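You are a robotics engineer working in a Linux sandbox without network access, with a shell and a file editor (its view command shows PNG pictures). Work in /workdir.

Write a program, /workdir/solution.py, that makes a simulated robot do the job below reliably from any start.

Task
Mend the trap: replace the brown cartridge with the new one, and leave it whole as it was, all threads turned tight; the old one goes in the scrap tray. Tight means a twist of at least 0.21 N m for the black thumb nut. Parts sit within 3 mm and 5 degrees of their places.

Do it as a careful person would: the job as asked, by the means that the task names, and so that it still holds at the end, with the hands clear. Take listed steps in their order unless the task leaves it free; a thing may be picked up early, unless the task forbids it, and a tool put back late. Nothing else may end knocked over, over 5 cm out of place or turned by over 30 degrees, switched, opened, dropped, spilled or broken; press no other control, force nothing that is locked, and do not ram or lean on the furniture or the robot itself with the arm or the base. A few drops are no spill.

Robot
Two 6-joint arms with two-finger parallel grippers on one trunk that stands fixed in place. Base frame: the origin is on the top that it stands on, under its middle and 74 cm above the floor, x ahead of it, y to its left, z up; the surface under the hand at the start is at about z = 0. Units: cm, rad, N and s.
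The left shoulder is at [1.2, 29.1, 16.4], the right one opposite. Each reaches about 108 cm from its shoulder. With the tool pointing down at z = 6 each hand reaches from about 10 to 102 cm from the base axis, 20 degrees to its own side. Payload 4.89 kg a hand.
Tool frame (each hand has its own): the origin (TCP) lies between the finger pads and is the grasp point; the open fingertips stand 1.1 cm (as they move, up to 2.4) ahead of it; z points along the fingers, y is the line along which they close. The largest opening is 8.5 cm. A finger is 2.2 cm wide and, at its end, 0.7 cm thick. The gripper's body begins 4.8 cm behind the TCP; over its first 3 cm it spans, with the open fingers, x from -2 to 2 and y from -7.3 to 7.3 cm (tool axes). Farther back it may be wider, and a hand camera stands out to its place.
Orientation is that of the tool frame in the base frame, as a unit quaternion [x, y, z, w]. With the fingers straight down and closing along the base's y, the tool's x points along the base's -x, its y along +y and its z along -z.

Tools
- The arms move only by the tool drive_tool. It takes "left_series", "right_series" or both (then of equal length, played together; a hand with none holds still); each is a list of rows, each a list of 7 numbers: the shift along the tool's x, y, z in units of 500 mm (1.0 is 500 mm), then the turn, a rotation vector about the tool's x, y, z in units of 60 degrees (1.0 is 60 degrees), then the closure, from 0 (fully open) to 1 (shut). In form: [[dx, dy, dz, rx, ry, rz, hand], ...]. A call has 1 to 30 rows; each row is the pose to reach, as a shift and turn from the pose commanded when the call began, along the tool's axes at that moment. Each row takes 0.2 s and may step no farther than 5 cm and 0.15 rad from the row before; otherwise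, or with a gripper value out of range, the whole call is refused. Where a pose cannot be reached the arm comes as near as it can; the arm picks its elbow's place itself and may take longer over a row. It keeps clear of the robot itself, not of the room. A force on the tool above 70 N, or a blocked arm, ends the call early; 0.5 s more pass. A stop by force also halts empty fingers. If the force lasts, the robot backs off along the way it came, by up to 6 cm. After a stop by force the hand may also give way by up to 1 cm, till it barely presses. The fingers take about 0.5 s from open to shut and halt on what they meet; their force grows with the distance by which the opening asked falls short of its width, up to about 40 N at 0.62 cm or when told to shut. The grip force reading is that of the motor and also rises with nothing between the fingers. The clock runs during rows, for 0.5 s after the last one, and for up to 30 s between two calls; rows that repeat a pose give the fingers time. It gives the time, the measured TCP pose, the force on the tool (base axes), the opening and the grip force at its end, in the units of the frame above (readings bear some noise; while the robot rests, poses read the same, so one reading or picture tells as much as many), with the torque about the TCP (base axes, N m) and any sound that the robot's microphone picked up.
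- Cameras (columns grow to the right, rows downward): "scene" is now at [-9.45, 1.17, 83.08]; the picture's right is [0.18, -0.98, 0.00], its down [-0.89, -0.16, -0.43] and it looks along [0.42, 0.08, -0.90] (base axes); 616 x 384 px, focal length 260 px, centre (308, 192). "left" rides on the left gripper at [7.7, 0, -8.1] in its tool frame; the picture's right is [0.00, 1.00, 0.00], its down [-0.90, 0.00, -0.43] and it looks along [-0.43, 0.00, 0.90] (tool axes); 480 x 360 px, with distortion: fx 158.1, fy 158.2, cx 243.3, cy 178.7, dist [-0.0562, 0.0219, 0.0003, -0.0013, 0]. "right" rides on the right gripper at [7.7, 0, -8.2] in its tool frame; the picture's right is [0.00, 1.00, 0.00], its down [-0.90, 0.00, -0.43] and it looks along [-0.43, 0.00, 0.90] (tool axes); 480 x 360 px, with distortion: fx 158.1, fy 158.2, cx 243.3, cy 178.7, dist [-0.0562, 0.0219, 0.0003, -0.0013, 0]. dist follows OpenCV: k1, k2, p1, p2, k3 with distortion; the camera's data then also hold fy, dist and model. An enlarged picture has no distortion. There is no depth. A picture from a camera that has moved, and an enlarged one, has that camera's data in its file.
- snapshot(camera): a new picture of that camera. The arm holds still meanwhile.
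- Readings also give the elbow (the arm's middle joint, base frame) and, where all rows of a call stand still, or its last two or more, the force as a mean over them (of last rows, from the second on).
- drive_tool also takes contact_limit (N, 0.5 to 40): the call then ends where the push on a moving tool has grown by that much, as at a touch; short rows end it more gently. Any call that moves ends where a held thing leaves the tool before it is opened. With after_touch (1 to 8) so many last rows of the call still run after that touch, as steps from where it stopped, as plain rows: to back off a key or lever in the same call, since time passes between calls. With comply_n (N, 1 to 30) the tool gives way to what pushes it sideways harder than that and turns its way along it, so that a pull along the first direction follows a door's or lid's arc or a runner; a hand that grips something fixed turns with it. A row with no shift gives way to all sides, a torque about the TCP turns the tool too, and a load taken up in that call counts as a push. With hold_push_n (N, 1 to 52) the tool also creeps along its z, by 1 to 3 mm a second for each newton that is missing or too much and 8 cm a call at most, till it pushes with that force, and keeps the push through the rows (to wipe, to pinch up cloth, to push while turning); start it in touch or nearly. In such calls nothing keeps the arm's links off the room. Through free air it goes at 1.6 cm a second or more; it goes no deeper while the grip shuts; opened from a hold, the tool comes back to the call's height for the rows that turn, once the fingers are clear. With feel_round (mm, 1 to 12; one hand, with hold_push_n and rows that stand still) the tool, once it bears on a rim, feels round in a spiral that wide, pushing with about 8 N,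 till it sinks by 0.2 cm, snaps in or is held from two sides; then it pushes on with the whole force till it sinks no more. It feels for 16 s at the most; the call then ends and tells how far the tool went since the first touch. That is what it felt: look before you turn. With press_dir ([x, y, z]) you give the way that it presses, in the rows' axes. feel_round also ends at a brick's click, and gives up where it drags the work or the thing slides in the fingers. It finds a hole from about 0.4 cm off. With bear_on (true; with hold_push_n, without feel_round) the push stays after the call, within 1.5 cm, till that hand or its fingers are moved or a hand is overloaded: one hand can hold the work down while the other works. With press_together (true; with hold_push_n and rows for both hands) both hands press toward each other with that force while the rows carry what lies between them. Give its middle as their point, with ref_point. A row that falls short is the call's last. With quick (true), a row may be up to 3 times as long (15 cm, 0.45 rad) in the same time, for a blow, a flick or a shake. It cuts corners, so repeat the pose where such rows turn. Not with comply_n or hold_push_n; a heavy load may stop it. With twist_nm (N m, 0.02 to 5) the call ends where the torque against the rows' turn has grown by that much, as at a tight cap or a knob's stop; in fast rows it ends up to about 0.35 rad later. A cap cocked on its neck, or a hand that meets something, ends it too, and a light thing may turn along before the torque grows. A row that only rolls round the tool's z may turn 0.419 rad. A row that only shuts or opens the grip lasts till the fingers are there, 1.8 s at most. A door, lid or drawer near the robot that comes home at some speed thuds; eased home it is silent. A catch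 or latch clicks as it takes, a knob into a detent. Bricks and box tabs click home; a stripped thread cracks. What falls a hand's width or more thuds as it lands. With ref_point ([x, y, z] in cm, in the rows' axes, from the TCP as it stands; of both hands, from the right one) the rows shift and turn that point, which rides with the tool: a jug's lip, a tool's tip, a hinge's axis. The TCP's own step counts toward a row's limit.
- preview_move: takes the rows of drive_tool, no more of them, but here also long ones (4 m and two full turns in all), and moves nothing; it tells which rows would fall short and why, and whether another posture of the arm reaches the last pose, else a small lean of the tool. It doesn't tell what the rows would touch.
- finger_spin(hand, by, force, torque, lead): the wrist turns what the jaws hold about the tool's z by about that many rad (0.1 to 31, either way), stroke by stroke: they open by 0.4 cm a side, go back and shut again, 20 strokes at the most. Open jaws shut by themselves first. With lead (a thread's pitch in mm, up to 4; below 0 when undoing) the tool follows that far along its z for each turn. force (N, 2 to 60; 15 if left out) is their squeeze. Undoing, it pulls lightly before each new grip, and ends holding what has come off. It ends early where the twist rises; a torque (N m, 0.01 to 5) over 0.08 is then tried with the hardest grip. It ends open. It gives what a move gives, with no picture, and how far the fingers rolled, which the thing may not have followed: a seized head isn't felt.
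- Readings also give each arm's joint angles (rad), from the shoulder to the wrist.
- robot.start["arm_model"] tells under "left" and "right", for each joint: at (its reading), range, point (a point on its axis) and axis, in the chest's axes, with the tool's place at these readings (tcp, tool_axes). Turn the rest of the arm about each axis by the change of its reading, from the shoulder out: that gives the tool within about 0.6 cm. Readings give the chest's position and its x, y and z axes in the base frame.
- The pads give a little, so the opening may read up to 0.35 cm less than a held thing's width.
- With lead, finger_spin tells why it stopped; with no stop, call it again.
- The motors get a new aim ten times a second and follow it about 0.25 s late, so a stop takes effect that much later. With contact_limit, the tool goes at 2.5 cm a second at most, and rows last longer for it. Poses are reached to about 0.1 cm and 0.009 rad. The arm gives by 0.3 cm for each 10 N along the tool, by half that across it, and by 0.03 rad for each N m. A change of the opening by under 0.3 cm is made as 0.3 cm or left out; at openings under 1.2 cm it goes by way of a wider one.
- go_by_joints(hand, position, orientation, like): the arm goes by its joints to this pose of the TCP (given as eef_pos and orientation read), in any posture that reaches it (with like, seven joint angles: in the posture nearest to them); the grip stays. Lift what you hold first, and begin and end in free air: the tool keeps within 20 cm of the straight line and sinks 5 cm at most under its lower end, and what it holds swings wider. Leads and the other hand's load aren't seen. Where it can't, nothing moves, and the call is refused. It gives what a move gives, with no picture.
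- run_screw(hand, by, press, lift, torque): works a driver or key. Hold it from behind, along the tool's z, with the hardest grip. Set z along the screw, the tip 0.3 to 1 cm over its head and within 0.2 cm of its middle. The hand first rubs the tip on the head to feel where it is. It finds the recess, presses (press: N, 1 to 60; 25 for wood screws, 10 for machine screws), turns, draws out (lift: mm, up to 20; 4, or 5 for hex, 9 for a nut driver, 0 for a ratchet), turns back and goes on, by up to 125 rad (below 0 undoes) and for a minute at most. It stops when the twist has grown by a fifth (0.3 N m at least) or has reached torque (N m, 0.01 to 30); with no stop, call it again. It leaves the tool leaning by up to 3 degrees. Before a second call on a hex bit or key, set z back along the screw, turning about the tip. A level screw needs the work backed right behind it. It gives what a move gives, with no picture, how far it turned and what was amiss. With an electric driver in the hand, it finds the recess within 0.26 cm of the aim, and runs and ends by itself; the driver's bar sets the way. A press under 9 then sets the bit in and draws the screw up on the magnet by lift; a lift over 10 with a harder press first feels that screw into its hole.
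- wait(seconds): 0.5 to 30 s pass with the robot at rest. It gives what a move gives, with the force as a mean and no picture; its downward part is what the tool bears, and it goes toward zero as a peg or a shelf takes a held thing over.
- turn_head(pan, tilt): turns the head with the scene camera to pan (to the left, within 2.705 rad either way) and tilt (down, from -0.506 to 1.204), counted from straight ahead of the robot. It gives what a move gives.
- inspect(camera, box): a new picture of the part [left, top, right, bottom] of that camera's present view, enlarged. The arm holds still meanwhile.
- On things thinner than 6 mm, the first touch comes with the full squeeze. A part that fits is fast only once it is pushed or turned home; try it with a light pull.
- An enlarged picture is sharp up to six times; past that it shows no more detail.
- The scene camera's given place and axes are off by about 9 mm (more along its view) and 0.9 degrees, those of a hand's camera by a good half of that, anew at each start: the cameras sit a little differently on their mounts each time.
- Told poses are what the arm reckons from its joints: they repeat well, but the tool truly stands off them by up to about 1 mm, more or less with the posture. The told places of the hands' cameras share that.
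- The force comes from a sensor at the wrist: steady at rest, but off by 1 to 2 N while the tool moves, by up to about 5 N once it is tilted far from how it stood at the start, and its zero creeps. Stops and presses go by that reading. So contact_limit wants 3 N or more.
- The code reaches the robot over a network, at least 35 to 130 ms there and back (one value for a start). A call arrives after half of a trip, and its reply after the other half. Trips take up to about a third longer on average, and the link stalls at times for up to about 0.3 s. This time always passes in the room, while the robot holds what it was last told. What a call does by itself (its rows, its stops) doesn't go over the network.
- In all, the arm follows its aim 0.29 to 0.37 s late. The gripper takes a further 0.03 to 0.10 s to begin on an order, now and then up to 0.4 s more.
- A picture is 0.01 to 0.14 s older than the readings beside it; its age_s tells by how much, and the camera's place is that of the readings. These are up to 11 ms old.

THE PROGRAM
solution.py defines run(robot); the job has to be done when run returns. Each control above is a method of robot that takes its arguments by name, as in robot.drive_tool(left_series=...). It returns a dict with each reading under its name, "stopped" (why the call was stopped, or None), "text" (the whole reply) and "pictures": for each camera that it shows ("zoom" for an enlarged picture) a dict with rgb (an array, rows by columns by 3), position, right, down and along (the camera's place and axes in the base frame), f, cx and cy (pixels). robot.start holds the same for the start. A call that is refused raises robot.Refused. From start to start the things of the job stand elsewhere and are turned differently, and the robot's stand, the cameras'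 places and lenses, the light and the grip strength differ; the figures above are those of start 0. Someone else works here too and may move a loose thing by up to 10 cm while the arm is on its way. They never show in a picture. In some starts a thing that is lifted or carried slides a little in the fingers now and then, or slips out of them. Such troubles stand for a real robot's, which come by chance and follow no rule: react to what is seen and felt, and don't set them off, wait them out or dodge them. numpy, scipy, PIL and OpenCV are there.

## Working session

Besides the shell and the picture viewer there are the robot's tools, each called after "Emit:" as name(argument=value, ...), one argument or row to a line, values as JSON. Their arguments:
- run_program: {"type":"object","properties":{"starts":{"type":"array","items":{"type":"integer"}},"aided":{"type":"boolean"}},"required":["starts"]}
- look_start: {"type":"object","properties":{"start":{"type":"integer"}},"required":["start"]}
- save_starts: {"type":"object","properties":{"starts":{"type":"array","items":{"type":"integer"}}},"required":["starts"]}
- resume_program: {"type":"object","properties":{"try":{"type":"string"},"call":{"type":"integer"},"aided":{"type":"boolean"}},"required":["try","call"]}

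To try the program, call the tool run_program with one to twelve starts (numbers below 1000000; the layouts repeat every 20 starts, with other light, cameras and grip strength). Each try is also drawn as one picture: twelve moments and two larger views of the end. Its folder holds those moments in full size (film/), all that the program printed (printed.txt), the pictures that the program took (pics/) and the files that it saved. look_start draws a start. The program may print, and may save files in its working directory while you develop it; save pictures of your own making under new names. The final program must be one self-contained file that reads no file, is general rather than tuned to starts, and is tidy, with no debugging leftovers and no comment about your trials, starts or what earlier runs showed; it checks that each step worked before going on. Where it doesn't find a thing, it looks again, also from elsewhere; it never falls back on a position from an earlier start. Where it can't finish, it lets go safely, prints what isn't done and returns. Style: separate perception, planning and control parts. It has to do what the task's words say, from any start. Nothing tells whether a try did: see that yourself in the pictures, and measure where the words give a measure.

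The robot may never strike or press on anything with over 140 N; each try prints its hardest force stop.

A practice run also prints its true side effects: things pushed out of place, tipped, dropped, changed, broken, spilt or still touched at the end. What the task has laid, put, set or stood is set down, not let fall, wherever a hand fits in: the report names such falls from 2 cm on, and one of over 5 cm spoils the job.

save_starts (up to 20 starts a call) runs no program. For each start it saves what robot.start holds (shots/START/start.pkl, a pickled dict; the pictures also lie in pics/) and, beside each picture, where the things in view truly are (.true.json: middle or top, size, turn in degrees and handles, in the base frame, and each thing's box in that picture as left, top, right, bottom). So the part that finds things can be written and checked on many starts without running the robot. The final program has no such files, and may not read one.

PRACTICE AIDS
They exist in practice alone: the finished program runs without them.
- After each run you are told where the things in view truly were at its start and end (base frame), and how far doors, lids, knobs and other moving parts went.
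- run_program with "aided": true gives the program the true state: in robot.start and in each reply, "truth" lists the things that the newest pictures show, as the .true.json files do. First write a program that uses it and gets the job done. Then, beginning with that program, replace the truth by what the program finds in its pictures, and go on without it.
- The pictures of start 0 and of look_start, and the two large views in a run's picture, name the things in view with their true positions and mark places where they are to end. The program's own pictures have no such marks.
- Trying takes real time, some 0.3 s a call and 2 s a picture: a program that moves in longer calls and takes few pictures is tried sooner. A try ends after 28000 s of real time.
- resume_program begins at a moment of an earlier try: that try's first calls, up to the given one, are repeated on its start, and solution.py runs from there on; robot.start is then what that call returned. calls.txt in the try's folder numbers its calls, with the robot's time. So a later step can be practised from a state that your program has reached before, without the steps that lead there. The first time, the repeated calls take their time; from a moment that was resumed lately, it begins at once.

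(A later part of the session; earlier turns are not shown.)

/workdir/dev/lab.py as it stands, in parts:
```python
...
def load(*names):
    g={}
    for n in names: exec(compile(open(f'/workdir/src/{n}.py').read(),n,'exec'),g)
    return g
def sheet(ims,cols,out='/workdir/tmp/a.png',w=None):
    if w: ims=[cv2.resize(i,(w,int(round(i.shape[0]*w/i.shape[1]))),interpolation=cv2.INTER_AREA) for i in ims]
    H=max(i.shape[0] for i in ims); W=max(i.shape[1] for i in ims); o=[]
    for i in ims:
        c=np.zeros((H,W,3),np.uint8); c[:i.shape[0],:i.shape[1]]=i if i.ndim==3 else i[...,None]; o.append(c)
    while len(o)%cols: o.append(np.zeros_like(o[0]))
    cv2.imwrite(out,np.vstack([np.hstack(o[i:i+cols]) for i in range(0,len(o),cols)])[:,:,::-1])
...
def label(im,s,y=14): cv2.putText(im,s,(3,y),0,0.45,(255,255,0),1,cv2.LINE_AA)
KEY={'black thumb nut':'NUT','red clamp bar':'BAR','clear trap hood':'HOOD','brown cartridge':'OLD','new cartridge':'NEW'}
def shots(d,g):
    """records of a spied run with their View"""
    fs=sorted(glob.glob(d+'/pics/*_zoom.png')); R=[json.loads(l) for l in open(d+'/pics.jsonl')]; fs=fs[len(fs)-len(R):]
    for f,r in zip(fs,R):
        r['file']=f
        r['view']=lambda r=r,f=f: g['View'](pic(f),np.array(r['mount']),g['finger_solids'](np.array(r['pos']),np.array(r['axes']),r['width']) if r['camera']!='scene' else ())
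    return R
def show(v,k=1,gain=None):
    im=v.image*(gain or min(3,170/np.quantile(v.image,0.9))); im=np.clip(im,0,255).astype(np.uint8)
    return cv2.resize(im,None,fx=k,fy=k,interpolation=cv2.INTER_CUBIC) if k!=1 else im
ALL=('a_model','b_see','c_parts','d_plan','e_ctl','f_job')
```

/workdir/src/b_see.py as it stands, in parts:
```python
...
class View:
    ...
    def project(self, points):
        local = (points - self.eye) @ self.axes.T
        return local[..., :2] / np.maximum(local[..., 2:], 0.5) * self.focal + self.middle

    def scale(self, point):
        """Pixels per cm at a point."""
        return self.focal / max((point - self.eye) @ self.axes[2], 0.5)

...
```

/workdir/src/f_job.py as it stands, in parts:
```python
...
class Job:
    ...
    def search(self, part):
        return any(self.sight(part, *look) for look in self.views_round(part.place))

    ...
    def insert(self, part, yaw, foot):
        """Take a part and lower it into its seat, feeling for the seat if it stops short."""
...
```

Emit:
run_program(
  starts=[0,1,4,7,13,16,2,3,5,6,14,19],
  aided=true,
)

```text
start 0: the program ran to its end; ended at 590 s after 406 calls; force stops 0; side effects: none; picture: runs/017_start0/film.png
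truly, at the start (base frame, cm): new cartridge middle [28.0, -20.1, 2.8], turned 31.0 degrees; clear trap hood middle [28.5, -5.0, 6.8], turned -90.0 degrees; red clamp bar middle [28.5, -5.0, 10.9], turned -90.0 degrees; black thumb nut middle [28.5, -0.6, 12.4], turned -90.0 degrees; black thumb nut middle [28.5, -9.4, 12.4], turned -90.0 degrees; brown cartridge middle [28.5, -5.0, 6.1], turned -90.0 degrees; scrap tray top [30.5, 19.0, 0.4], turned -90.0 degrees; cream stem knob middle [43.5, -30.0, 2.8], turned 90.0 degrees; cream stem knob middle [43.5, -36.0, 2.8], turned 90.0 degrees; cream stem knob middle [36.9, -30.0, 2.8], turned -90.0 degrees; cream stem knob middle [36.9, -36.0, 2.8], turned -90.0 degrees; leaflet middle [56.9, 0.9, 13.3], turned -80.0 degrees; fittings board middle [33.5, -33.0, 1.5], turned -90.0 degrees; centring ring middle [32.9, -30.0, 1.8], turned -90.0 degrees; centring ring middle [32.9, -36.0, 1.8], turned -90.0 degrees; hose nipple middle [28.3, -30.0, 2.6], turned -90.0 degrees
truly, at the end (base frame, cm): new cartridge middle [28.0, -20.1, 2.8], turned 31.0 degrees; clear trap hood middle [28.5, -5.0, 6.8], turned -90.0 degrees; red clamp bar middle [28.5, -5.0, 10.9], turned -90.0 degrees; black thumb nut middle [20.1, 1.5, 0.9], turned -37.0 degrees; black thumb nut middle [19.5, -16.0, 0.9], turned 158.0 degrees; brown cartridge middle [28.5, -5.0, 6.1], turned -90.0 degrees; scrap tray top [30.5, 19.0, 0.4], turned -90.0 degrees; leaflet middle [56.9, 0.9, 13.3], turned -80.0 degrees; scrap tray middle [30.5, 19.0, 2.0], turned -90.0 degrees; cream stem knob middle [36.9, -30.0, 2.8], turned -90.0 degrees; hose nipple middle [28.3, -30.0, 2.6], turned -90.0 degrees; knurled union nut middle [23.5, -29.7, 1.9], turned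 -90.0 degrees; centring ring middle [32.9, -30.0, 1.8], turned -90.0 degrees; cream stem knob middle [43.5, -30.0, 2.8], turned 90.0 degrees
Stopped: the thumb nut is not to be found. Not done: take off the second nut; take off the clamp bar; take off the hood; put the brown cartridge in the scrap tray; fit the new cartridge; fit the hood; fit the clamp bar; put on the second nut; put on the first nut; turn both nuts tight; check the trap and the scrap tray.
['134:the part slipped out of the fingers', '189:the thumb nut is not to be found', '243:the thumb nut is not to be found', '297:the thumb nut is not to be found', '351:the thumb nut is not to be found', '405:the thumb nut is not to be found']

start 1: the program ran to its end; ended at 1268 s after 722 calls; force stops 0; side effects: none; picture: runs/017_start1/film.png
truly, at the start (base frame, cm): new cartridge middle [40.0, -12.2, 2.8], turned 8.0 degrees; clear trap hood middle [28.5, -5.0, 6.8], turned -90.0 degrees; red clamp bar middle [28.5, -5.0, 10.9], turned -90.0 degrees; black thumb nut middle [28.5, -0.6, 12.4], turned -90.0 degrees; black thumb nut middle [28.5, -9.4, 12.4], turned -90.0 degrees; brown cartridge middle [28.5, -5.0, 6.1], turned -90.0 degrees; scrap tray top [30.5, 19.0, 0.4], turned -90.0 degrees; leaflet middle [61.7, -10.8, 13.3], turned -91.0 degrees; cream stem knob middle [43.5, -36.0, 2.8], turned 90.0 degrees; cream stem knob middle [43.5, -30.0, 2.8], turned 90.0 degrees; leaflet middle [61.9, -62.0, 13.3], turned -90.0 degrees; cream stem knob middle [36.9, -36.0, 2.8], turned -90.0 degrees; cream stem knob middle [36.9, -30.0, 2.8], turned -90.0 degrees; fittings board middle [33.5, -33.0, 1.5], turned -90.0 degrees; scrap tray middle [30.5, 19.0, 2.0], turned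 -90.0 degrees; centring ring middle [32.9, -36.0, 1.8], turned -90.0 degrees
truly, at the end (base frame, cm): new cartridge middle [28.5, -5.0, 6.1], turned -169.0 degrees; clear trap hood middle [28.5, -5.0, 6.8], turned -165.0 degrees; red clamp bar middle [28.5, -5.0, 10.9], turned 91.0 degrees; black thumb nut middle [28.5, -0.6, 12.4], turned 100.0 degrees; black thumb nut middle [28.5, -9.4, 12.4], turned -106.0 degrees; brown cartridge middle [30.3, 19.0, 3.2], turned 90.0 degrees; scrap tray top [30.5, 19.0, 0.4], turned -90.0 degrees; cream stem knob middle [36.9, -30.0, 2.8], turned -90.0 degrees; hose nipple middle [28.3, -30.0, 2.6], turned -90.0 degrees; knurled union nut middle [23.5, -29.7, 1.9], turned -90.0 degrees; centring ring middle [32.9, -30.0, 1.8], turned -90.0 degrees; cream stem knob middle [43.5, -30.0, 2.8], turned 90.0 degrees; cream stem knob middle [36.9, -36.0, 2.8], turned -90.0 degrees; blanking plug middle [28.3, -36.0, 2.6], turned -90.0 degrees; fittings board middle [33.5, -33.0, 1.5], turned -90.0 degrees; leaflet middle [61.7, -10.8, 13.3], turned -91.0 degrees

start 4: the program ran to its end; ended at 1467 s after 918 calls; force stops 0; side effects: none; picture: runs/017_start4/film.png
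truly, at the start (base frame, cm): new cartridge middle [39.4, -5.3, 2.8], turned 163.0 degrees; clear trap hood middle [28.5, -5.0, 6.8], turned -90.0 degrees; red clamp bar middle [28.5, -5.0, 10.9], turned -90.0 degrees; black thumb nut middle [28.5, -0.6, 12.4], turned -90.0 degrees; black thumb nut middle [28.5, -9.4, 12.4], turned -90.0 degrees; brown cartridge middle [28.5, -5.0, 6.1], turned -90.0 degrees; scrap tray top [30.5, 19.0, 0.4], turned -90.0 degrees; leaflet middle [59.4, -13.8, 13.3], turned -93.0 degrees; cream stem knob middle [43.5, -30.0, 2.8], turned 90.0 degrees; scrap tray middle [30.5, 19.0, 2.0], turned -90.0 degrees; cream stem knob middle [36.9, -30.0, 2.8], turned -90.0 degrees; cream stem knob middle [43.5, -36.0, 2.8], turned 90.0 degrees; cream stem knob middle [36.9, -36.0, 2.8], turned -90.0 degrees; fittings board middle [33.5, -33.0, 1.5], turned -90.0 degrees; centring ring middle [32.9, -30.0, 1.8], turned -90.0 degrees
truly, at the end (base frame, cm): new cartridge middle [28.5, -5.0, 6.1], turned -18.0 degrees; clear trap hood middle [28.6, -5.0, 6.8], turned -165.0 degrees; red clamp bar middle [28.5, -4.9, 10.9], turned -89.0 degrees; black thumb nut middle [28.5, -0.6, 12.4], turned -83.0 degrees; black thumb nut middle [28.5, -9.4, 12.4], turned 104.0 degrees; brown cartridge middle [30.3, 19.0, 3.2], turned 90.0 degrees; scrap tray top [30.5, 19.0, 0.4], turned -90.0 degrees; cream stem knob middle [36.9, -30.0, 2.8], turned -90.0 degrees; hose nipple middle [28.3, -30.0, 2.6], turned -90.0 degrees; knurled union nut middle [23.5, -29.7, 1.9], turned -90.0 degrees; centring ring middle [32.9, -30.0, 1.8], turned -90.0 degrees; cream stem knob middle [43.5, -30.0, 2.8], turned 90.0 degrees; leaflet middle [59.4, -13.8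, 13.3], turned -93.0 degrees; cream stem knob middle [36.9, -36.0, 2.8], turned -90.0 degrees; blanking plug middle [28.3, -36.0, 2.6], turned -90.0 degrees; fittings board middle [33.5, -33.0, 1.5], turned -90.0 degrees
['644:the nuts do not get tight']

start 7: the program ran to its end; ended at 1193 s after 715 calls; force stops 0; side effects: none; picture: runs/017_start7/film.png
truly, at the start (base frame, cm): new cartridge middle [23.5, 12.3, 2.8], turned -87.0 degrees; clear trap hood middle [23.5, 0.0, 6.8], turned -90.0 degrees; red clamp bar middle [23.5, 0.0, 10.9], turned -90.0 degrees; black thumb nut middle [23.5, 4.4, 12.4], turned -90.0 degrees; black thumb nut middle [23.5, -4.4, 12.4], turned -90.0 degrees; brown cartridge middle [23.5, 0.0, 6.1], turned -90.0 degrees; scrap tray top [25.5, 24.0, 0.4], turned -90.0 degrees; cream stem knob middle [38.5, -25.0, 2.8], turned 90.0 degrees; leaflet middle [51.6, 8.7, 13.3], turned -75.0 degrees; cream stem knob middle [38.5, -31.0, 2.8], turned 90.0 degrees; cream stem knob middle [31.9, -25.0, 2.8], turned -90.0 degrees; cream stem knob middle [31.9, -31.0, 2.8], turned -90.0 degrees; fittings board middle [28.5, -28.0, 1.5], turned -90.0 degrees
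truly, at the end (base frame, cm): new cartridge middle [23.5, 0.0, 6.1], turned 78.0 degrees; clear trap hood middle [23.4, 0.0, 6.8], turned -105.0 degrees; red clamp bar middle [23.5, 0.0, 10.9], turned 91.0 degrees; black thumb nut middle [23.5, 4.4, 12.4], turned 134.0 degrees; black thumb nut middle [23.5, -4.4, 12.4], turned -62.0 degrees; brown cartridge middle [25.2, 24.0, 3.2], turned -82.0 degrees; scrap tray top [25.5, 24.0, 0.4], turned -90.0 degrees; cream stem knob middle [31.9, -25.0, 2.8], turned -90.0 degrees; hose nipple middle [23.3, -25.0, 2.6], turned -90.0 degrees; knurled union nut middle [18.5, -24.7, 1.9], turned -90.0 degrees; centring ring middle [27.9, -25.0, 1.8], turned -90.0 degrees; cream stem knob middle [38.5, -25.0, 2.8], turned 90.0 degrees; leaflet middle [51.6, 8.7, 13.3], turned -75.0 degrees; cream stem knob middle [31.9, -31.0, 2.8], turned -90.0 degrees; blanking plug middle [23.3, -31.0, 2.6], turned -90.0 degrees; fittings board middle [28.5, -28.0, 1.5], turned -90.0 degrees

start 13: the program ran to its end; ended at 1292 s after 759 calls; force stops 0; side effects: none; picture: runs/017_start13/film.png
truly, at the start (base frame, cm): new cartridge middle [16.7, -17.6, 2.8], turned -60.0 degrees; clear trap hood middle [28.5, -5.0, 6.8], turned -90.0 degrees; red clamp bar middle [28.5, -5.0, 10.9], turned -90.0 degrees; black thumb nut middle [28.5, -0.6, 12.4], turned -90.0 degrees; black thumb nut middle [28.5, -9.4, 12.4], turned -90.0 degrees; brown cartridge middle [28.5, -5.0, 6.1], turned -90.0 degrees; scrap tray top [30.5, 19.0, 0.4], turned -90.0 degrees; leaflet middle [58.4, -16.0, 13.3], turned -91.0 degrees; cream stem knob middle [43.5, -30.0, 2.8], turned 90.0 degrees; cream stem knob middle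 [43.5, -36.0, 2.8], turned 90.0 degrees; cream stem knob middle [36.9, -30.0, 2.8], turned -90.0 degrees; cream stem knob middle [36.9, -36.0, 2.8], turned -90.0 degrees; fittings board middle [33.5, -33.0, 1.5], turned -90.0 degrees; centring ring middle [32.9, -30.0, 1.8], turned -90.0 degrees; centring ring middle [32.9, -36.0, 1.8], turned -90.0 degrees; hose nipple middle [28.3, -30.0, 2.6], turned -90.0 degrees
truly, at the end (base frame, cm): new cartridge middle [28.5, -5.0, 6.1], turned 120.0 degrees; clear trap hood middle [28.5, -5.0, 6.8], turned -166.0 degrees; red clamp bar middle [28.5, -5.0, 10.9], turned 91.0 degrees; black thumb nut middle [28.5, -0.6, 12.4], turned 95.0 degrees; black thumb nut middle [28.5, -9.4, 12.4], turned 40.0 degrees; brown cartridge middle [30.4, 19.0, 3.2], turned 90.0 degrees; scrap tray top [30.5, 19.0, 0.4], turned -90.0 degrees; cream stem knob middle [36.9, -30.0, 2.8], turned -90.0 degrees; hose nipple middle [28.3, -30.0, 2.6], turned -90.0 degrees; knurled union nut middle [23.5, -29.7, 1.9], turned -90.0 degrees; centring ring middle [32.9, -30.0, 1.8], turned -90.0 degrees; leaflet middle [58.4, -16.0, 13.3], turned -91.0 degrees; cream stem knob middle [43.5, -30.0, 2.8], turned 90.0 degrees; cream stem knob middle [36.9, -36.0, 2.8], turned -90.0 degrees; fittings board middle [33.5, -33.0, 1.5], turned -90.0 degrees; blanking plug middle [28.3, -36.0, 2.6], turned -90.0 degrees
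['265:the part slipped out of the fingers']

start 16: the program ran to its end; ended at 1265 s after 748 calls; force stops 0; side effects: none; picture: runs/017_start16/film.png
truly, at the start (base frame, cm): new cartridge middle [37.5, -14.5, 2.8], turned -118.0 degrees; clear trap hood middle [28.5, -5.0, 6.8], turned -90.0 degrees; red clamp bar middle [28.5, -5.0, 10.9], turned -90.0 degrees; black thumb nut middle [28.5, -0.6, 12.4], turned -90.0 degrees; black thumb nut middle [28.5, -9.4, 12.4], turned -90.0 degrees; brown cartridge middle [28.5, -5.0, 6.1], turned -90.0 degrees; scrap tray top [30.5, 19.0, 0.4], turned -90.0 degrees; leaflet middle [55.0, -3.3, 13.3], turned -86.0 degrees; cream stem knob middle [43.5, -30.0, 2.8], turned 90.0 degrees; cream stem knob middle [43.5, -36.0, 2.8], turned 90.0 degrees; cream stem knob middle [36.9, -30.0, 2.8], turned -90.0 degrees; cream stem knob middle [36.9, -36.0, 2.8], turned -90.0 degrees; scrap tray middle [30.5, 19.0, 2.0], turned -90.0 degrees; fittings board middle [33.5, -33.0, 1.5], turned -90.0 degrees; centring ring middle [32.9, -30.0, 1.8], turned -90.0 degrees; centring ring middle [32.9, -36.0, 1.8], turned -90.0 degrees
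truly, at the end (base frame, cm): new cartridge middle [28.5, -5.0, 6.1], turned 62.0 degrees; clear trap hood middle [28.4, -5.0, 6.8], turned -166.0 degrees; red clamp bar middle [28.5, -5.0, 10.9], turned -90.0 degrees; black thumb nut middle [28.5, -0.6, 12.4], turned -82.0 degrees; black thumb nut middle [28.5, -9.4, 12.4], turned -177.0 degrees; brown cartridge middle [30.2, 19.2, 3.2], turned 90.0 degrees; scrap tray top [30.5, 19.0, 0.4], turned -90.0 degrees; leaflet middle [55.0, -3.3, 13.3], turned -86.0 degrees; cream stem knob middle [36.9, -30.0, 2.8], turned -90.0 degrees; hose nipple middle [28.3, -30.0, 2.6], turned -90.0 degrees; knurled union nut middle [23.5, -29.7, 1.9], turned -90.0 degrees; centring ring middle [32.9, -30.0, 1.8], turned -90.0 degrees; cream stem knob middle [43.5, -30.0, 2.8], turned 90.0 degrees; cream stem knob middle [36.9, -36.0, 2.8], turned -90.0 degrees; blanking plug middle [28.3, -36.0, 2.6], turned -90.0 degrees; fittings board middle [33.5, -33.0, 1.5], turned -90.0 degrees

start 2: the program ran to its end; ended at 491 s after 304 calls; force stops 0; side effects: tr old was dropped, not set down; picture: runs/017_start2/film.png
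truly, at the start (base frame, cm): new cartridge middle [41.7, -5.6, 2.8], turned -87.0 degrees; clear trap hood middle [28.5, -5.0, 6.8], turned -90.0 degrees; red clamp bar middle [28.5, -5.0, 10.9], turned -90.0 degrees; black thumb nut middle [28.5, -0.6, 12.4], turned -90.0 degrees; black thumb nut middle [28.5, -9.4, 12.4], turned -90.0 degrees; brown cartridge middle [28.5, -5.0, 6.1], turned -90.0 degrees; scrap tray top [30.5, 19.0, 0.4], turned -90.0 degrees; leaflet middle [60.1, -7.2, 13.3], turned -93.0 degrees; cream stem knob middle [43.5, -30.0, 2.8], turned 90.0 degrees; cream stem knob middle [43.5, -36.0, 2.8], turned 90.0 degrees; cream stem knob middle [36.9, -30.0, 2.8], turned -90.0 degrees; cream stem knob middle [36.9, -36.0, 2.8], turned -90.0 degrees; fittings board middle [33.5, -33.0, 1.5], turned -90.0 degrees; scrap tray middle [30.5, 19.0, 2.0], turned -90.0 degrees; centring ring middle [32.9, -30.0, 1.8], turned -90.0 degrees; centring ring middle [32.9, -36.0, 1.8], turned -90.0 degrees
truly, at the end (base frame, cm): new cartridge middle [41.8, -5.7, 2.8], turned -86.0 degrees; clear trap hood middle [22.3, 9.8, 2.9], turned -86.0 degrees; red clamp bar middle [32.4, 18.5, 2.8], turned -91.0 degrees; black thumb nut middle [27.7, 18.5, 1.3], turned -102.0 degrees; black thumb nut middle [12.7, -7.2, 0.9], turned -152.0 degrees; brown cartridge middle [40.3, 1.5, 2.0], turned 48.0 degrees; scrap tray top [30.6, 19.3, 0.4], turned -91.0 degrees; scrap tray middle [30.6, 19.3, 2.0], turned -91.0 degrees
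['162:something lies where the clamp bar should go', '258:the part slipped out of the fingers']

start 3: the program ran to its end; ended at 507 s after 322 calls; force stops 0; side effects: tr hood on the floor; tr nut1 on the floor; tr old was dropped, not set down; picture: runs/017_start3/film.png
truly, at the start (base frame, cm): new cartridge middle [31.8, -22.0, 2.8], turned -147.0 degrees; clear trap hood middle [28.5, -5.0, 6.8], turned -90.0 degrees; red clamp bar middle [28.5, -5.0, 10.9], turned -90.0 degrees; black thumb nut middle [28.5, -0.6, 12.4], turned -90.0 degrees; black thumb nut middle [28.5, -9.4, 12.4], turned -90.0 degrees; brown cartridge middle [28.5, -5.0, 6.1], turned -90.0 degrees; scrap tray top [30.5, 19.0, 0.4], turned -90.0 degrees; leaflet middle [51.8, 2.9, 13.3], turned -86.0 degrees; cream stem knob middle [43.5, -36.0, 2.8], turned 90.0 degrees; cream stem knob middle [43.5, -30.0, 2.8], turned 90.0 degrees; cream stem knob middle [36.9, -36.0, 2.8], turned -90.0 degrees; cream stem knob middle [36.9, -30.0, 2.8], turned -90.0 degrees; leaflet middle [61.9, -62.0, 13.3], turned -90.0 degrees; fittings board middle [33.5, -33.0, 1.5], turned -90.0 degrees; centring ring middle [32.9, -36.0, 1.8], turned -90.0 degrees; centring ring middle [32.9, -30.0, 1.8], turned -90.0 degrees
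truly, at the end (base frame, cm): new cartridge middle [17.6, -14.2, 2.0], turned -1.0 degrees; clear trap hood middle [-17.3, 50.0, -71.1], turned 102.0 degrees; red clamp bar middle [32.5, 18.0, 2.9], turned -90.0 degrees; black thumb nut middle [27.9, 18.0, 1.3], turned -120.0 degrees; brown cartridge middle [16.1, -3.5, 2.0], turned -135.0 degrees; scrap tray top [30.5, 19.0, 0.4], turned -90.0 degrees; scrap tray middle [30.5, 19.0, 2.0], turned -90.0 degrees; leaflet middle [51.8, 2.9, 13.3], turned -86.0 degrees
['159:something lies where the clamp bar should go']

start 5: the program ran to its end; ended at 528 s after 327 calls; force stops 0; side effects: tr old was dropped, not set down; picture: runs/017_start5/film.png
truly, at the start (base frame, cm): new cartridge middle [6.6, -11.2, 2.8], turned 131.0 degrees; clear trap hood middle [28.5, -5.0, 6.8], turned -90.0 degrees; red clamp bar middle [28.5, -5.0, 10.9], turned -90.0 degrees; black thumb nut middle [28.5, -0.6, 12.4], turned -90.0 degrees; black thumb nut middle [28.5, -9.4, 12.4], turned -90.0 degrees; brown cartridge middle [28.5, -5.0, 6.1], turned -90.0 degrees; scrap tray top [30.5, 19.0, 0.4], turned -90.0 degrees; leaflet middle [61.1, 6.5, 13.3], turned -92.0 degrees; cream stem knob middle [43.5, -30.0, 2.8], turned 90.0 degrees; cream stem knob middle [43.5, -36.0, 2.8], turned 90.0 degrees; cream stem knob middle [36.9, -30.0, 2.8], turned -90.0 degrees; cream stem knob middle [36.9, -36.0, 2.8], turned -90.0 degrees; fittings board middle [33.5, -33.0, 1.5], turned -90.0 degrees; centring ring middle [32.9, -30.0, 1.8], turned -90.0 degrees; scrap tray middle [30.5, 19.0, 2.0], turned -90.0 degrees; centring ring middle [32.9, -36.0, 1.8], turned -90.0 degrees
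truly, at the end (base frame, cm): new cartridge middle [16.4, -3.8, 2.0], turned -135.0 degrees; clear trap hood middle [48.9, 13.2, 2.9], turned 10.0 degrees; red clamp bar middle [32.4, 18.1, 2.8], turned -90.0 degrees; black thumb nut middle [27.9, 18.1, 1.3], turned -120.0 degrees; black thumb nut middle [9.9, -15.7, 0.9], turned -67.0 degrees; brown cartridge middle [39.4, -4.9, 2.0], turned -137.0 degrees; scrap tray top [30.5, 19.0, 0.4], turned -90.0 degrees; scrap tray middle [30.5, 19.0, 2.0], turned -90.0 degrees
['160:something lies where the clamp bar should go']

start 6: the program ran to its end; ended at 527 s after 327 calls; force stops 0; side effects: tr old was dropped, not set down; picture: runs/017_start6/film.png
truly, at the start (base frame, cm): new cartridge middle [40.3, -16.9, 2.8], turned 77.0 degrees; clear trap hood middle [28.5, -5.0, 6.8], turned -90.0 degrees; red clamp bar middle [28.5, -5.0, 10.9], turned -90.0 degrees; black thumb nut middle [28.5, -0.6, 12.4], turned -90.0 degrees; black thumb nut middle [28.5, -9.4, 12.4], turned -90.0 degrees; brown cartridge middle [28.5, -5.0, 6.1], turned -90.0 degrees; scrap tray top [30.5, 19.0, 0.4], turned -90.0 degrees; leaflet middle [59.6, -0.6, 13.3], turned -92.0 degrees; cream stem knob middle [43.5, -36.0, 2.8], turned 90.0 degrees; cream stem knob middle [43.5, -30.0, 2.8], turned 90.0 degrees; leaflet middle [61.9, -62.0, 13.3], turned -90.0 degrees; cream stem knob middle [36.9, -36.0, 2.8], turned -90.0 degrees; cream stem knob middle [36.9, -30.0, 2.8], turned -90.0 degrees; fittings board middle [33.5, -33.0, 1.5], turned -90.0 degrees; scrap tray middle [30.5, 19.0, 2.0], turned -90.0 degrees; centring ring middle [32.9, -36.0, 1.8], turned -90.0 degrees
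truly, at the end (base frame, cm): new cartridge middle [17.4, -1.0, 2.0], turned -135.0 degrees; clear trap hood middle [48.2, 8.8, 2.9], turned 1.0 degrees; red clamp bar middle [32.0, 18.2, 2.8], turned -90.0 degrees; black thumb nut middle [27.5, 18.0, 1.3], turned -121.0 degrees; black thumb nut middle [21.6, -10.2, 1.5], turned 47.0 degrees; brown cartridge middle [39.7, -5.2, 2.0], turned -136.0 degrees; scrap tray top [30.5, 19.0, 0.4], turned -90.0 degrees; scrap tray middle [30.5, 19.0, 2.0], turned -90.0 degrees
['161:something lies where the clamp bar should go']

start 14: the program ran to its end; ended at 534 s after 332 calls; force stops 0; side effects: tr old was dropped, not set down; picture: runs/017_start14/film.png
truly, at the start (base frame, cm): new cartridge middle [43.8, -0.2, 2.8], turned 101.0 degrees; clear trap hood middle [28.5, -5.0, 6.8], turned -90.0 degrees; red clamp bar middle [28.5, -5.0, 10.9], turned -90.0 degrees; black thumb nut middle [28.5, -0.6, 12.4], turned -90.0 degrees; black thumb nut middle [28.5, -9.4, 12.4], turned -90.0 degrees; brown cartridge middle [28.5, -5.0, 6.1], turned -90.0 degrees; scrap tray top [30.5, 19.0, 0.4], turned -90.0 degrees; cream stem knob middle [43.5, -30.0, 2.8], turned 90.0 degrees; cream stem knob middle [43.5, -36.0, 2.8], turned 90.0 degrees; leaflet middle [60.6, 0.4, 13.3], turned -86.0 degrees; cream stem knob middle [36.9, -30.0, 2.8], turned -90.0 degrees; cream stem knob middle [36.9, -36.0, 2.8], turned -90.0 degrees; fittings board middle [33.5, -33.0, 1.5], turned -90.0 degrees; centring ring middle [32.9, -30.0, 1.8], turned -90.0 degrees; scrap tray middle [30.5, 19.0, 2.0], turned -90.0 degrees; centring ring middle [32.9, -36.0, 1.8], turned -90.0 degrees
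truly, at the end (base frame, cm): new cartridge middle [40.7, -0.1, 2.0], turned -137.0 degrees; clear trap hood middle [43.7, -7.4, 3.5], turned 174.0 degrees; red clamp bar middle [32.4, 18.0, 2.9], turned -90.0 degrees; black thumb nut middle [27.8, 18.1, 1.3], turned -118.0 degrees; black thumb nut middle [16.8, -11.4, 0.9], turned 11.0 degrees; brown cartridge middle [17.4, -1.9, 2.0], turned -37.0 degrees; scrap tray top [30.5, 19.0, 0.4], turned -90.0 degrees; scrap tray middle [30.5, 19.0, 2.0], turned -90.0 degrees
['162:something lies where the clamp bar should go']

start 19: the program ran to its end; ended at 521 s after 332 calls; force stops 0; side effects: tr old was dropped, not set down; picture: runs/017_start19/film.png
truly, at the start (base frame, cm): new cartridge middle [38.7, 0.4, 2.8], turned 94.0 degrees; clear trap hood middle [28.5, -5.0, 6.8], turned -90.0 degrees; red clamp bar middle [28.5, -5.0, 10.9], turned -90.0 degrees; black thumb nut middle [28.5, -0.6, 12.4], turned -90.0 degrees; black thumb nut middle [28.5, -9.4, 12.4], turned -90.0 degrees; brown cartridge middle [28.5, -5.0, 6.1], turned -90.0 degrees; scrap tray top [30.5, 19.0, 0.4], turned -90.0 degrees; cream stem knob middle [43.5, -30.0, 2.8], turned 90.0 degrees; leaflet middle [55.3, -0.9, 13.3], turned -84.0 degrees; cream stem knob middle [36.9, -30.0, 2.8], turned -90.0 degrees; cream stem knob middle [43.5, -36.0, 2.8], turned 90.0 degrees; cream stem knob middle [36.9, -36.0, 2.8], turned -90.0 degrees; fittings board middle [33.5, -33.0, 1.5], turned -90.0 degrees; centring ring middle [32.9, -30.0, 1.8], turned -90.0 degrees; centring ring middle [32.9, -36.0, 1.8], turned -90.0 degrees; hose nipple middle [28.3, -30.0, 2.6], turned -90.0 degrees
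truly, at the end (base frame, cm): new cartridge middle [40.6, -13.9, 2.0], turned -136.0 degrees; clear trap hood middle [27.0, 7.8, 2.9], turned 92.0 degrees; red clamp bar middle [32.2, 18.7, 2.8], turned -92.0 degrees; black thumb nut middle [27.6, 18.3, 1.3], turned -121.0 degrees; black thumb nut middle [14.3, -8.3, 0.9], turned 47.0 degrees; brown cartridge middle [16.8, 0.3, 2.0], turned 134.0 degrees; scrap tray top [30.6, 19.4, 0.4], turned -92.0 degrees; scrap tray middle [30.6, 19.4, 2.0], turned -92.0 degrees
['161:something lies where the clamp bar should go']
```

```bash
cd /workdir && sed -n '/ 130 t=/,/ 152 /p' runs/017_start0/log.txt | cut -c1-260 | grep -v '^  [0-9]* t=.*\] Tz=[-0-9.]* $' ; grep -h TORQUES runs/017*/log.txt; grep -h finge runs/017*/log.txt | grep -v SETB | cut -c1-330 | head -4
```

```text
> set_down [18.48, 5.99, 2.55] -1.57
  133 t=245.6 drive 12  p=[18.48, 6.01, 17.89] j7=1.99 w=0.0 F=[0.6, -1.0, 0.8] Tz=0.0 ['heard: thud', 'stopped in row 10 (right hand): the held thing left the tool; the commanded pose is now the measured one']
! SETBACK the part slipped out of the fingers
> recover
> lay_aside thumb nut
> search thumb nut
  141 inspect right [('new', [28.0, -20.1, 2.8], 31.0, 0), ('hood', [28.5, -5.0, 6.8], -90.0, 0), ('bar', [28.5, -5.0, 10.9], -90.0, 0), ('nut', [20.1, 1.5, 0.9], -37.0, 180), ('nut', [19.5, -16.0, 0.9], 158.0, 0), ('old', [28.5, -5.0, 6.1], -90.0, 0), ('tray'
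# find thumb nut [(0.59, [20.21, 1.47, 0.9]), (0.2, [5.53, 1.16, 0.9])]
  145 inspect right [('new', [28.0, -20.1, 2.8], 31.0, 0), ('hood', [28.5, -5.0, 6.8], -90.0, 0), ('bar', [28.5, -5.0, 10.9], -90.0, 0), ('nut', [20.1, 1.5, 0.9], -37.0, 180), ('nut', [19.5, -16.0, 0.9], 158.0, 0), ('old', [28.5, -5.0, 6.1], -90.0, 0), ('tray'
# find thumb nut [(0.71, [19.95, 1.74, 0.9]), (0.44, [31.26, 1.12, 0.9])]
# WRONG thumb nut
  149 inspect scene [('new', [28.0, -20.1, 2.8], 31.0, 0), ('hood', [28.5, -5.0, 6.8], -90.0, 0), ('bar', [28.5, -5.0, 10.9], -90.0, 0), ('nut', [20.1, 1.5, 0.9], -37.0, 180), ('nut', [19.5, -16.0, 0.9], 158.0, 0), ('old', [28.5, -5.0, 6.1], -90.0, 0)]
# find thumb nut [(0.73, [19.47, -15.99, 0.9]), (0.5, [60.0, 5.85, 0.9])]
TORQUES [[2, 13, -5, 4, 21, 2, 1, 1, -11, -3, -6, 13, -11, -4], [-12, -26, -30, -27, -28, -28, -25, -28, -31, -17, -23, -26, -16, -21], [-31, -33, -6, -8, -29, -34, -36, -34, -35, -35, 2, -11, -19, -34]]
TORQUES [[-3, -13, 21, 7, 14, -10, -10, -15, -23, -11, -5, 1, -27, -6], [-8, 0, 1, -3, 0, -8, 8, -8, 13, -12, -12, 19, -9, 3], [1, 1, 0, 19, 12, -7, 10, -19, 5, -14, 7, -17, 8, 3]]
TORQUES [[-15, -8, -8, -19, -16, 18, 17, 14, 0, 20, 0, -17, 21, 22], [-4, 12, 2, -14, -25, -19, -24, -6, -17, -5, -4, -19, -28, -7], [-27, -29, -10, -28, -31, -23, -13, -28, 14, -3, -25, 7, 8, -28]]
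TORQUES [[-1, -12, -41, -32, -35, -31, -33, -11, -15, -17, -29, -29, -42, -36], [-23, -12, -3, 2, -2, -10, 13, -9, -13, -10, -1, -1, -6, 7], [18, -7, 0, -14, 6, 16, 16, -8, -3, -1, 9, 14, -3, -18]]
TORQUES [[-17, -24, -19, -24, -22, -22, -6, -1, -22, -25, -7, -1, 7, -20], [-7, -8, 4, -5, -20, -5, 3, 12, -14, 35, 26, 32, 4, 23], [-12, -8, 5, 8, 11, 2, 6, 1, 15, 13, 12, 15, 18, 4]]
  670 t=1188.0 finge  {'hand': 'right', 'by': 1.0, 'force': 60, 'torque': 0.35, 'lead': 1.25} p=[28.51, -9.38, 13.99] j7=0.76 w=4.28 F=[-0.45, 0.49, 1.0] Tz=0.0 ['fingers rolled: 0.0', 'strokes: 2', 'stopped: the twist at the wrist rose to the torque asked for']
  681 t=1215.1 finge  {'hand': 'right', 'by': 1.0, 'force': 60, 'torque': 0.35, 'lead': 1.25} p=[28.47, -0.58, 13.98] j7=0.86 w=4.37 F=[-1.09, 0.52, 0.78] Tz=0.01 ['fingers rolled: 0.0', 'strokes: 2', 'stopped: the twist at the wrist rose to the torque asked for']
  707 t=1217.2 finge  {'hand': 'right', 'by': 1.0, 'force': 60, 'torque': 0.35, 'lead': 1.25} p=[28.54, -9.38, 14.03] j7=0.80 w=4.41 F=[0.01, 0.11, -0.37] Tz=-0.02 ['fingers rolled: 0.0', 'strokes: 2', 'stopped: the twist at the wrist rose to the torque asked for']
  718 t=1243.6 finge  {'hand': 'right', 'by': 1.0, 'force': 60, 'torque': 0.35, 'lead': 1.25} p=[28.56, -0.57, 14.04] j7=0.95 w=4.41 F=[0.13, -0.01, -0.31] Tz=0.0 ['fingers rolled: 0.122', 'strokes: 2', 'stopped: the twist at the wrist rose to the torque asked for']
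```

```bash
cd /workdir && cat > tmp/tq.py <<'E'
import re,sys,ast
for s in sys.argv[1:]:
    L=open(f'runs/{s}/log.txt').read().split('\n'); i=[k for k,l in enumerate(L) if l.startswith('> level')]
    if not i: continue
    out=[]; last=''; prev=None; cur=''
    for l in L[i[0]:]:
        if l.startswith('> turn_nut'): cur=f"{float(l.split()[-1])*57.3:.0f}"; last=''
        elif l.startswith(('> level','> check','= height','! ')): out.append('|'+l[2:7])
        m=re.search(r"twist_nm': ([\d.]+)\}.*Tz=([-\d.]+)(.*)",l)
        if m: last='S' if 'torque grew' in m[3] else ''
        if ' finge ' in l: cur='spin'
        if 'inspect right' in l:
            T=ast.literal_eval(l[l.index('['):]); n=[a for y,a in sorted([(t[1][1],t[2]) for t in T if t[0]=='nut'])]
            if prev and len(n)==2: d=[int((a-b+180)%360-180) for a,b in zip(n,prev)]; out.append(f"{cur}{last}:{d[0]},{d[1]}"); cur=last=''
            prev=n
    print(s,' '.join(out))
E
python3 tmp/tq.py 017_start1 017_start4 017_start7 017_start13 017_start16
```

```text
017_start1 |level -80S:0,-54 183:0,-177 57:87,0 -80S:-30,0 126:125,0 57:1,-82 -80S:0,-45 29:0,29 -97:-89,0 |heigh |heigh -23S:-12,0 -23:0,-20 -17S:0,0 -17:0,-17 -14S:0,0 -14:0,-2 -14:-1,0 -14S:1,-7 -14:-1,0 -14S:0,-1 -17S:1,0 -17S:0,1 |check :0,0 :0,0 :0,-4 spin:0,0 spin:0,-2 :6,0
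017_start4 |level -80S:0,-53 183:0,-177 57:45,2 -80S:0,0 126:1,0 57:0,48 -80S:0,-1 29:0,29 -97:-1,0 |heigh |heigh -23S:0,0 -23:0,-22 -17S:0,0 -17:0,-17 -14S:0,0 -14:0,-15 -14:0,0 -14:0,-14 -14:0,0 -14:0,-14 -17S:0,0 -17:0,-17 -17S:0,0 -17:0,-16 -17S:1,0 -17:0,-17 -17S:0,0 -17:0,-15 |SETBA |level 57:0,55 -80S:0,-1 183:0,-176 57:32,0 -80S:-43,0 126:126,0 57:0,45 -80S:0,-30 29:0,29 -97:-81,0 |heigh |heigh -23S:0,0 -23S:0,0 -17S:0,0 -17S:0,-1 |check :0,0 :-2,0 :0,0 spin:0,1 spin:0,0 :0,0
017_start7 |level -80S:0,-42 183:0,-176 57:151,0 -80S:-52,0 126:126,0 57:0,-168 -80S:0,-34 29:0,29 -97:-97,0 |heigh |heigh -23:-21,0 -23S:0,-1 -17:-5,0 -17:0,0 -14S:-5,0 -14:0,0 -14:-7,0 -14:-1,0 -14S:1,0 -14:0,0 -17S:0,0 -17S:0,0 |check :0,0 :-1,0 :0,0 spin:1,0 spin:0,1 :0,0
017_start13 |level -80S:0,-47 183:0,-176 57:133,1 -80S:-61,0 126:126,0 57:0,-81 -80:0,-80 57:0,79 -80:0,-80 57:0,73 -80S:0,-74 29:0,28 -97:-97,0 |heigh |heigh -23:-11,0 -23:0,-21 -17:-1,0 -17S:0,0 -14:0,0 -14:0,0 -14:-1,0 -14:1,-1 -14S:0,0 -14S:0,-1 -17S:0,0 -17S:0,-1 |check :0,0 :-1,0 :0,0 spin:-4,1 spin:0,3 :3,0
017_start16 |level -80S:0,-61 183:0,-177 57:-18,0 -80S:-26,0 126:126,0 57:0,-70 -80S:0,-59 29:0,29 -97:-96,0 |heigh |heigh -23S:-12,-1 -23:0,-15 -17S:0,0 -17:0,-16 -14S:0,0 -14:0,-1 -14:0,0 -14S:0,-5 -14:0,0 -14S:0,0 -17:0,0 -17S:0,0 -17S:0,0 -17S:0,1 |check :0,0 :0,0 :0,-2 spin:0,0 spin:0,-1 :3,0
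```

```bash
cd /workdir && for f in e6 e7 e8 e10; do echo "--- $f"; cut -c1-220 dev/$f.py | head -36; done 2>/dev/null | head -120; for r in 005_start0 006_start0 007_start0 008_start0 009_start0; do echo $r; wc -l runs/$r/printed.txt; done
```

```text
--- e6
def run(robot):
    a=Arm(robot,'right')
    T=np.array([28.5,-5,0.]); Y=np.pi/2
    def Z(p,z): return np.array([p[0],p[1],z],float)
    a.move(Z(T,18),Y,turn=0.14); a.move(Z(T,14)); a.move(Z(T,12.85),contact_limit=4); a.show('at bar')
    a.jaws(0); a.show('grip'); a.zoom(Z(T,11.5),6)
    a.move(Z(T,15.5),contact_limit=6); a.show('lift'); a.move(Z(T,20)); a.zoom(a.pos-[0,0,1.4],6); tr(a,'bar')
    P=[16,-12]
    a.move(Z(P,20)); a.move(Z(P,4)); a.move(Z(P,2),contact_limit=4,step=0.25); a.show('down'); a.jaws(4.4); a.move(Z(P,10)); a.zoom(Z(P,1.2),6); tr(a,'bar')
    a.move(Z(P,18)); a.jaws(7.6); a.move(Z(T,18)); a.zoom(Z(T,8),6)
    a.move(Z(T,13)); a.move(Z(T,9.3),contact_limit=4); a.show('at hood')
    a.jaws(0); a.show('grip'); a.zoom(Z(T,7),5)
    a.move(Z(T,11),contact_limit=15); a.show('lift'); a.move(Z(T,22)); a.zoom(a.pos-[0,0,2.4],5); tr(a,'hood')
    P=[40,-8]
    a.move(Z(P,22)); a.move(Z(P,7)); a.move(Z(P,5.5),contact_limit=4,step=0.25); a.show('down'); a.jaws(7.6); a.zoom(Z(P,3.5),5); a.move(Z(P,13)); a.zoom(Z(P,3.5),6); tr(a,'hood')
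    a.move(Z(P,20)); a.jaws(6); a.move(Z(T,20)); a.zoom(Z(T,7),6)
    a.move(Z(T,12)); a.move(Z(T,8.3),contact_limit=4); a.show('at cart')
    a.jaws(0); a.show('grip'); a.zoom(Z(T,7),4)
    a.move(Z(T,10.5),contact_limit=20); a.show('lift'); a.move(Z(T,20)); a.zoom(a.pos-[0,0,2.2],4); tr(a,'brown')
    P=[30.5,18]
    a.move(Z(P,20),0.8); a.move(Z(P,6.5)); a.move(Z(P,4.8),contact_limit=4,step=0.25); a.show('down'); a.jaws(6); a.move(Z(P,13)); a.zoom(Z(P,3.5),8); tr(a,'brown')
    a.move(Z(P,20)); a.move(Z(T,18),0); a.zoom(Z(T,5),6); a.zoom(Z(T,4),3)
    a.move(Z(T+[7,0,0],18),0); a.zoom(Z(T,4),3);  a.zoom(Z(T,5),6)
    a.move(Z(T+[-6,0,0],26),0); a.snap()
    r=robot.inspect(camera='scene',box=[230,130,430,255])
--- e7
def run(robot):
    a=Arm(robot,'right')
    T=np.array([28.5,-5,0.]); Y=np.pi/2
    def Z(p,z): return np.array([p[0],p[1],z],float)
    def tries(zs,ze,offs,tag):
        for o in offs:
            p=T+[o[0],o[1],0]
            a.move(Z(p,zs)); a.move(Z(p,ze),contact_limit=6,step=0.4); a.show(f'{tag}{o}')
            if o!=(0,0): a.move(Z(a.cp,zs))
    P=[28.0,-20.1]
    a.move(Z(P,22),Y); a.move(Z(P,11)); a.zoom(Z(P,3),5); a.move(Z(P,5.0),contact_limit=5); a.jaws(0); a.show('grip'); a.move(Z(P,20)); a.zoom(a.pos-[0,0,2.2],4); a.move(Z(T,20))
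    tries(10.5,8.0,[(0,0.15),(0,0.3),(0.45,0),(0,0)],'cart'); tr(a,'new'); a.zoom(Z(T,7),4); tr(a,'new')
    a.jaws(6); a.move(Z(T,20)); a.zoom(Z(T,7),5); tr(a,'new'); a.jaws(7.6)
    P=[40.0,-8.0]
    a.move(Z(P,20)); a.move(Z(P,10)); a.move(Z(P,6.0),contact_limit=5); a.jaws(0); a.show('grip'); a.move(Z(P,22)); a.move(Z(T,22))
    tries(11,9.0,[(0,0.15),(0,0.3),(0.4,0),(0,0)],'hood'); a.jaws(7.6); a.move(Z(T,18)); a.zoom(Z(T,7),5); tr(a,'hood'); a.jaws(4.4)
    P=[15.9,-11.9]
    a.move(Z(P,18)); a.move(Z(P,4)); a.move(Z(P,2.6),contact_limit=5); a.jaws(0); a.show('grip'); a.move(Z(P,18)); a.move(Z(T,18))
    tries(16,12.6,[(0,0.15),(0,0.3),(0.25,0),(0,0)],'bar'); a.jaws(4.4); a.move(Z(T,18)); a.zoom(Z(T,11),6); tr(a,'bar')
    P=[14.0,6.0]
    a.move(Z(P,18),3.5-np.pi); a.move(Z(P,4)); a.move(Z(P,2.6),contact_limit=5); a.jaws(0); a.show('grip'); a.move(Z(P,18))
    T=T+[0,4.4,0]; a.move(Z(T,18)); a.move(None,3.5,turn=0.41)
    tries(16,14.5,[(0,0.15),(0,0.3),(0.25,0),(0,0)],'nut'); a.zoom(Z(T,13),3); tr(a,'thumb')
    z=a.pos[2]
    for i in range(9):
        r=a.move(Z(T,z-0.1-0.125*5.6/6.283),-2.1,turn=0.3,hold=2,twist_nm=0.15); a.show(f'stroke{i}')
        if r['stopped']: break
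        z=a.pos[2]
        if i<2:
            a.move(Z(T,z+0.2),hold=3); a.show('pull'); a.move(Z(T,z))
        a.jaws(4.4); a.move(Z(T,z),3.5,turn=0.41); a.jaws(0); z+=0.1
    for i in range(8):
        a.move(None,a.yaw-0.05,turn=0.02,hold=4); a.show('tight')
        if abs(a.torque[2])>0.3: break
    a.jaws(4.4); a.show('open'); a.zoom(Z(T,13),3); tr(a,'thumb')
--- e8
def run(robot):
    def Z(p,z): return np.array([p[0],p[1],z],float)
    T=np.array(things(robot.start['truth'],'red clamp bar')[0]['centre']); T[2]=0
    l = Arm(robot,'left')
    l.move([50,36,44],0)
    r=robot.turn_head(pan=0.0,tilt=1.15)
    p=robot.snapshot(camera='scene')['pictures']['scene']
    pts=np.array([[x,y,0] for x in (2,56) for y in (-42,42)])-p['position']
    u=p['cx']+p['f']*(pts@p['right'])/(pts@p['along']); v=p['cy']+p['f']*(pts@p['down'])/(pts@p['along'])
    r=robot.inspect(camera='scene',box=[int(u.min()),int(v.min()),int(u.max()),int(v.max())])
    log={'T':T.tolist(),'t0':r['truth']}
    a=Arm(robot,'right')
    a.move([a.pos[0],a.pos[1],max(34,a.pos[2])],0); a.move(Z(T,34))
    a.move(Z(T,19),-np.pi/2)
    for y in (-np.pi/2,0,np.pi/2,np.pi):
        a.move(None,y,turn=0.41); a.zoom(Z(T,9),8)
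    tr(a,'new')
    P=np.array(things(a.truth,'new cartridge')[0]['centre']) if things(a.truth,'new cartridge') else np.array(things(log['t0'],'new cartridge')[0]['centre'])
    for it in range(3):
        d=P-T; yaw=np.arctan2(d[1],d[0])+np.pi
        if yaw>3.4: yaw-=2*np.pi
        if yaw<-2.0: yaw=-2.0
        if P[0]<18: yaw=np.pi/2 if P[1]<T[1]-3 else -np.pi/2
        a.move(None,yaw,turn=0.41); a.move(Z(P,19)); a.zoom(Z(P,3),9); tr(a,'new')
        Q=np.array(things(a.truth,'new cartridge')[0]['centre'])
        if np.linalg.norm(Q-P)>0.3: P=Q; print('MOVED'); continue
        a.jaws(6.0); a.move(Z(P,9.5)); a.zoom(Z(P,3),5); tr(a,'new')
        Q=np.array(things(a.truth,'new cartridge')[0]['centre']) if things(a.truth,'new cartridge') else P+5
        if np.linalg.norm(Q-P)>0.3: P=Q; print('MOVED late'); a.move(Z(a.cp,19)); continue
        break
    a.move(Z(P,5),contact_limit=6); a.jaws(0); a.show('grip')
    for q in (Z(P,8),Z(P,20),Z(T+[-6,8,0],20),Z(P,20),Z(P,7)):
        a.move(q); a.show('carry')
        if q[2]>7 and q[0]==P[0] or a.last['stopped'] or a.width<3: a.zoom(a.pos-[0,0,2.2],4.5); tr(a,'new')
        if a.width<3: a.snap(); tr(a,'new'); break
    json.dump(log,open('log.json','w'))
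--- e10
def run(robot):
    def Z(p,z): return np.array([p[0],p[1],z],float)
    log=open('log.txt','w')
    def L(tag,full=False):
        a.zoom(a.pos-[0,0,2],9)
        n={round(x['centre'][1]-T[1]):x['yaw'] for x in a.truth if x['name']=='black thumb nut'}
        print(tag,'yaw %.2f'%a.yaw,'ez %.2f'%(a.pos-a.cp)[2],'z %.2f'%a.pos[2],a.width,a.grip,'Fz',a.force[2],'A',n.get(-4),'B',n.get(4),file=log,flush=True)
    def turn(by,tw,rate=0.05):
        y0=a.yaw; r=a.move(None,a.yaw+by,turn=rate,hold=0,**({'twist_nm':tw} if tw else {})); t=[a.torque[2]]
        st=r['stopped']
        for k in range(2): a.note(robot.wait(seconds=0.5)); t.append(a.torque[2])
        L('turn %+.2f tw %s went %+.2f stop %s T %s'%(by,tw,a.yaw-y0,(st or '')[:60],[float(v) for v in t]))
    T=np.array(things(robot.start['truth'],'red clamp bar')[0]['centre']); T[2]=0
    l = Arm(robot,'left'); l.move([50,36,44],0)
    a=Arm(robot,'right')
    a.move([a.pos[0],a.pos[1],max(34,a.pos[2])],0); a.move(Z(T,34)); a.jaws(4.4)
    A=T+[0,-4.4,0]; B=T+[0,4.4,0]
    def at(P,yaw):
        a.jaws(4.4); a.move(Z(a.cp,17)); a.move(Z(P,17),yaw,turn=0.4) if np.linalg.norm((P-a.cp)[:2])<0.5 else (a.move(Z(P,17)),a.move(None,yaw,turn=0.4)); a.move(Z(P,14.0),contact_limit=6); a.jaws(0); L('grip')
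    a.move(Z(A,18),0)
005_start0
62 runs/005_start0/printed.txt
006_start0
27 runs/006_start0/printed.txt
007_start0
60 runs/007_start0/printed.txt
008_start0
21 runs/008_start0/printed.txt
009_start0
63 runs/009_start0/printed.txt
```

```bash
cd /workdir && cat > tmp/lyv.py <<'E'
import sys; sys.path.insert(0,'dev')
from lab import *
g=load(*ALL); rows={}
for d in sorted(glob.glob('runs/017_start*')):
    R=[r for r in shots(d,g) if r['camera']=='right']
    for r in R:
        for t in r['truth']:
            k=KEY.get(t['name']); c=np.array(t['centre'])
            if k and c[2]<4 and np.hypot(*(c-r['pos'])[:2])<1.5 and r['pos'][2]<15 and r['width']>4.2 and (t['tilt'] or k=='NUT'): rows.setdefault(k,[]).append((d,r,t))
ims=[]
for k,L in rows.items():
    L=sorted(L,key=lambda e:-e[2]['tilt'])[:6 if k!='NUT' else 6]
    for d,r,t in L:
        v=r['view'](); c=np.array(t['centre']); p=v.project(c); s=v.scale(c)*{'NUT':2.8,'HOOD':6}.get(k,4.7); N=212
        M=np.array([[2*s/N,0,p[0]-s],[0,2*s/N,p[1]-s]]); im=cv2.warpAffine(show(v,gain=None if k!='NUT' else 330/np.quantile(v.image,0.9)),M,(N,N),flags=cv2.WARP_INVERSE_MAP|cv2.INTER_CUBIC)
        label(im,f"{d[-7:]} {k} tilt{t['tilt']}"); ims.append(im)
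    while len(ims)%6: ims.append(ims[-1]*0)
sheet(ims,6)
E
python3 tmp/lyv.py
```

```text
(no output)
```

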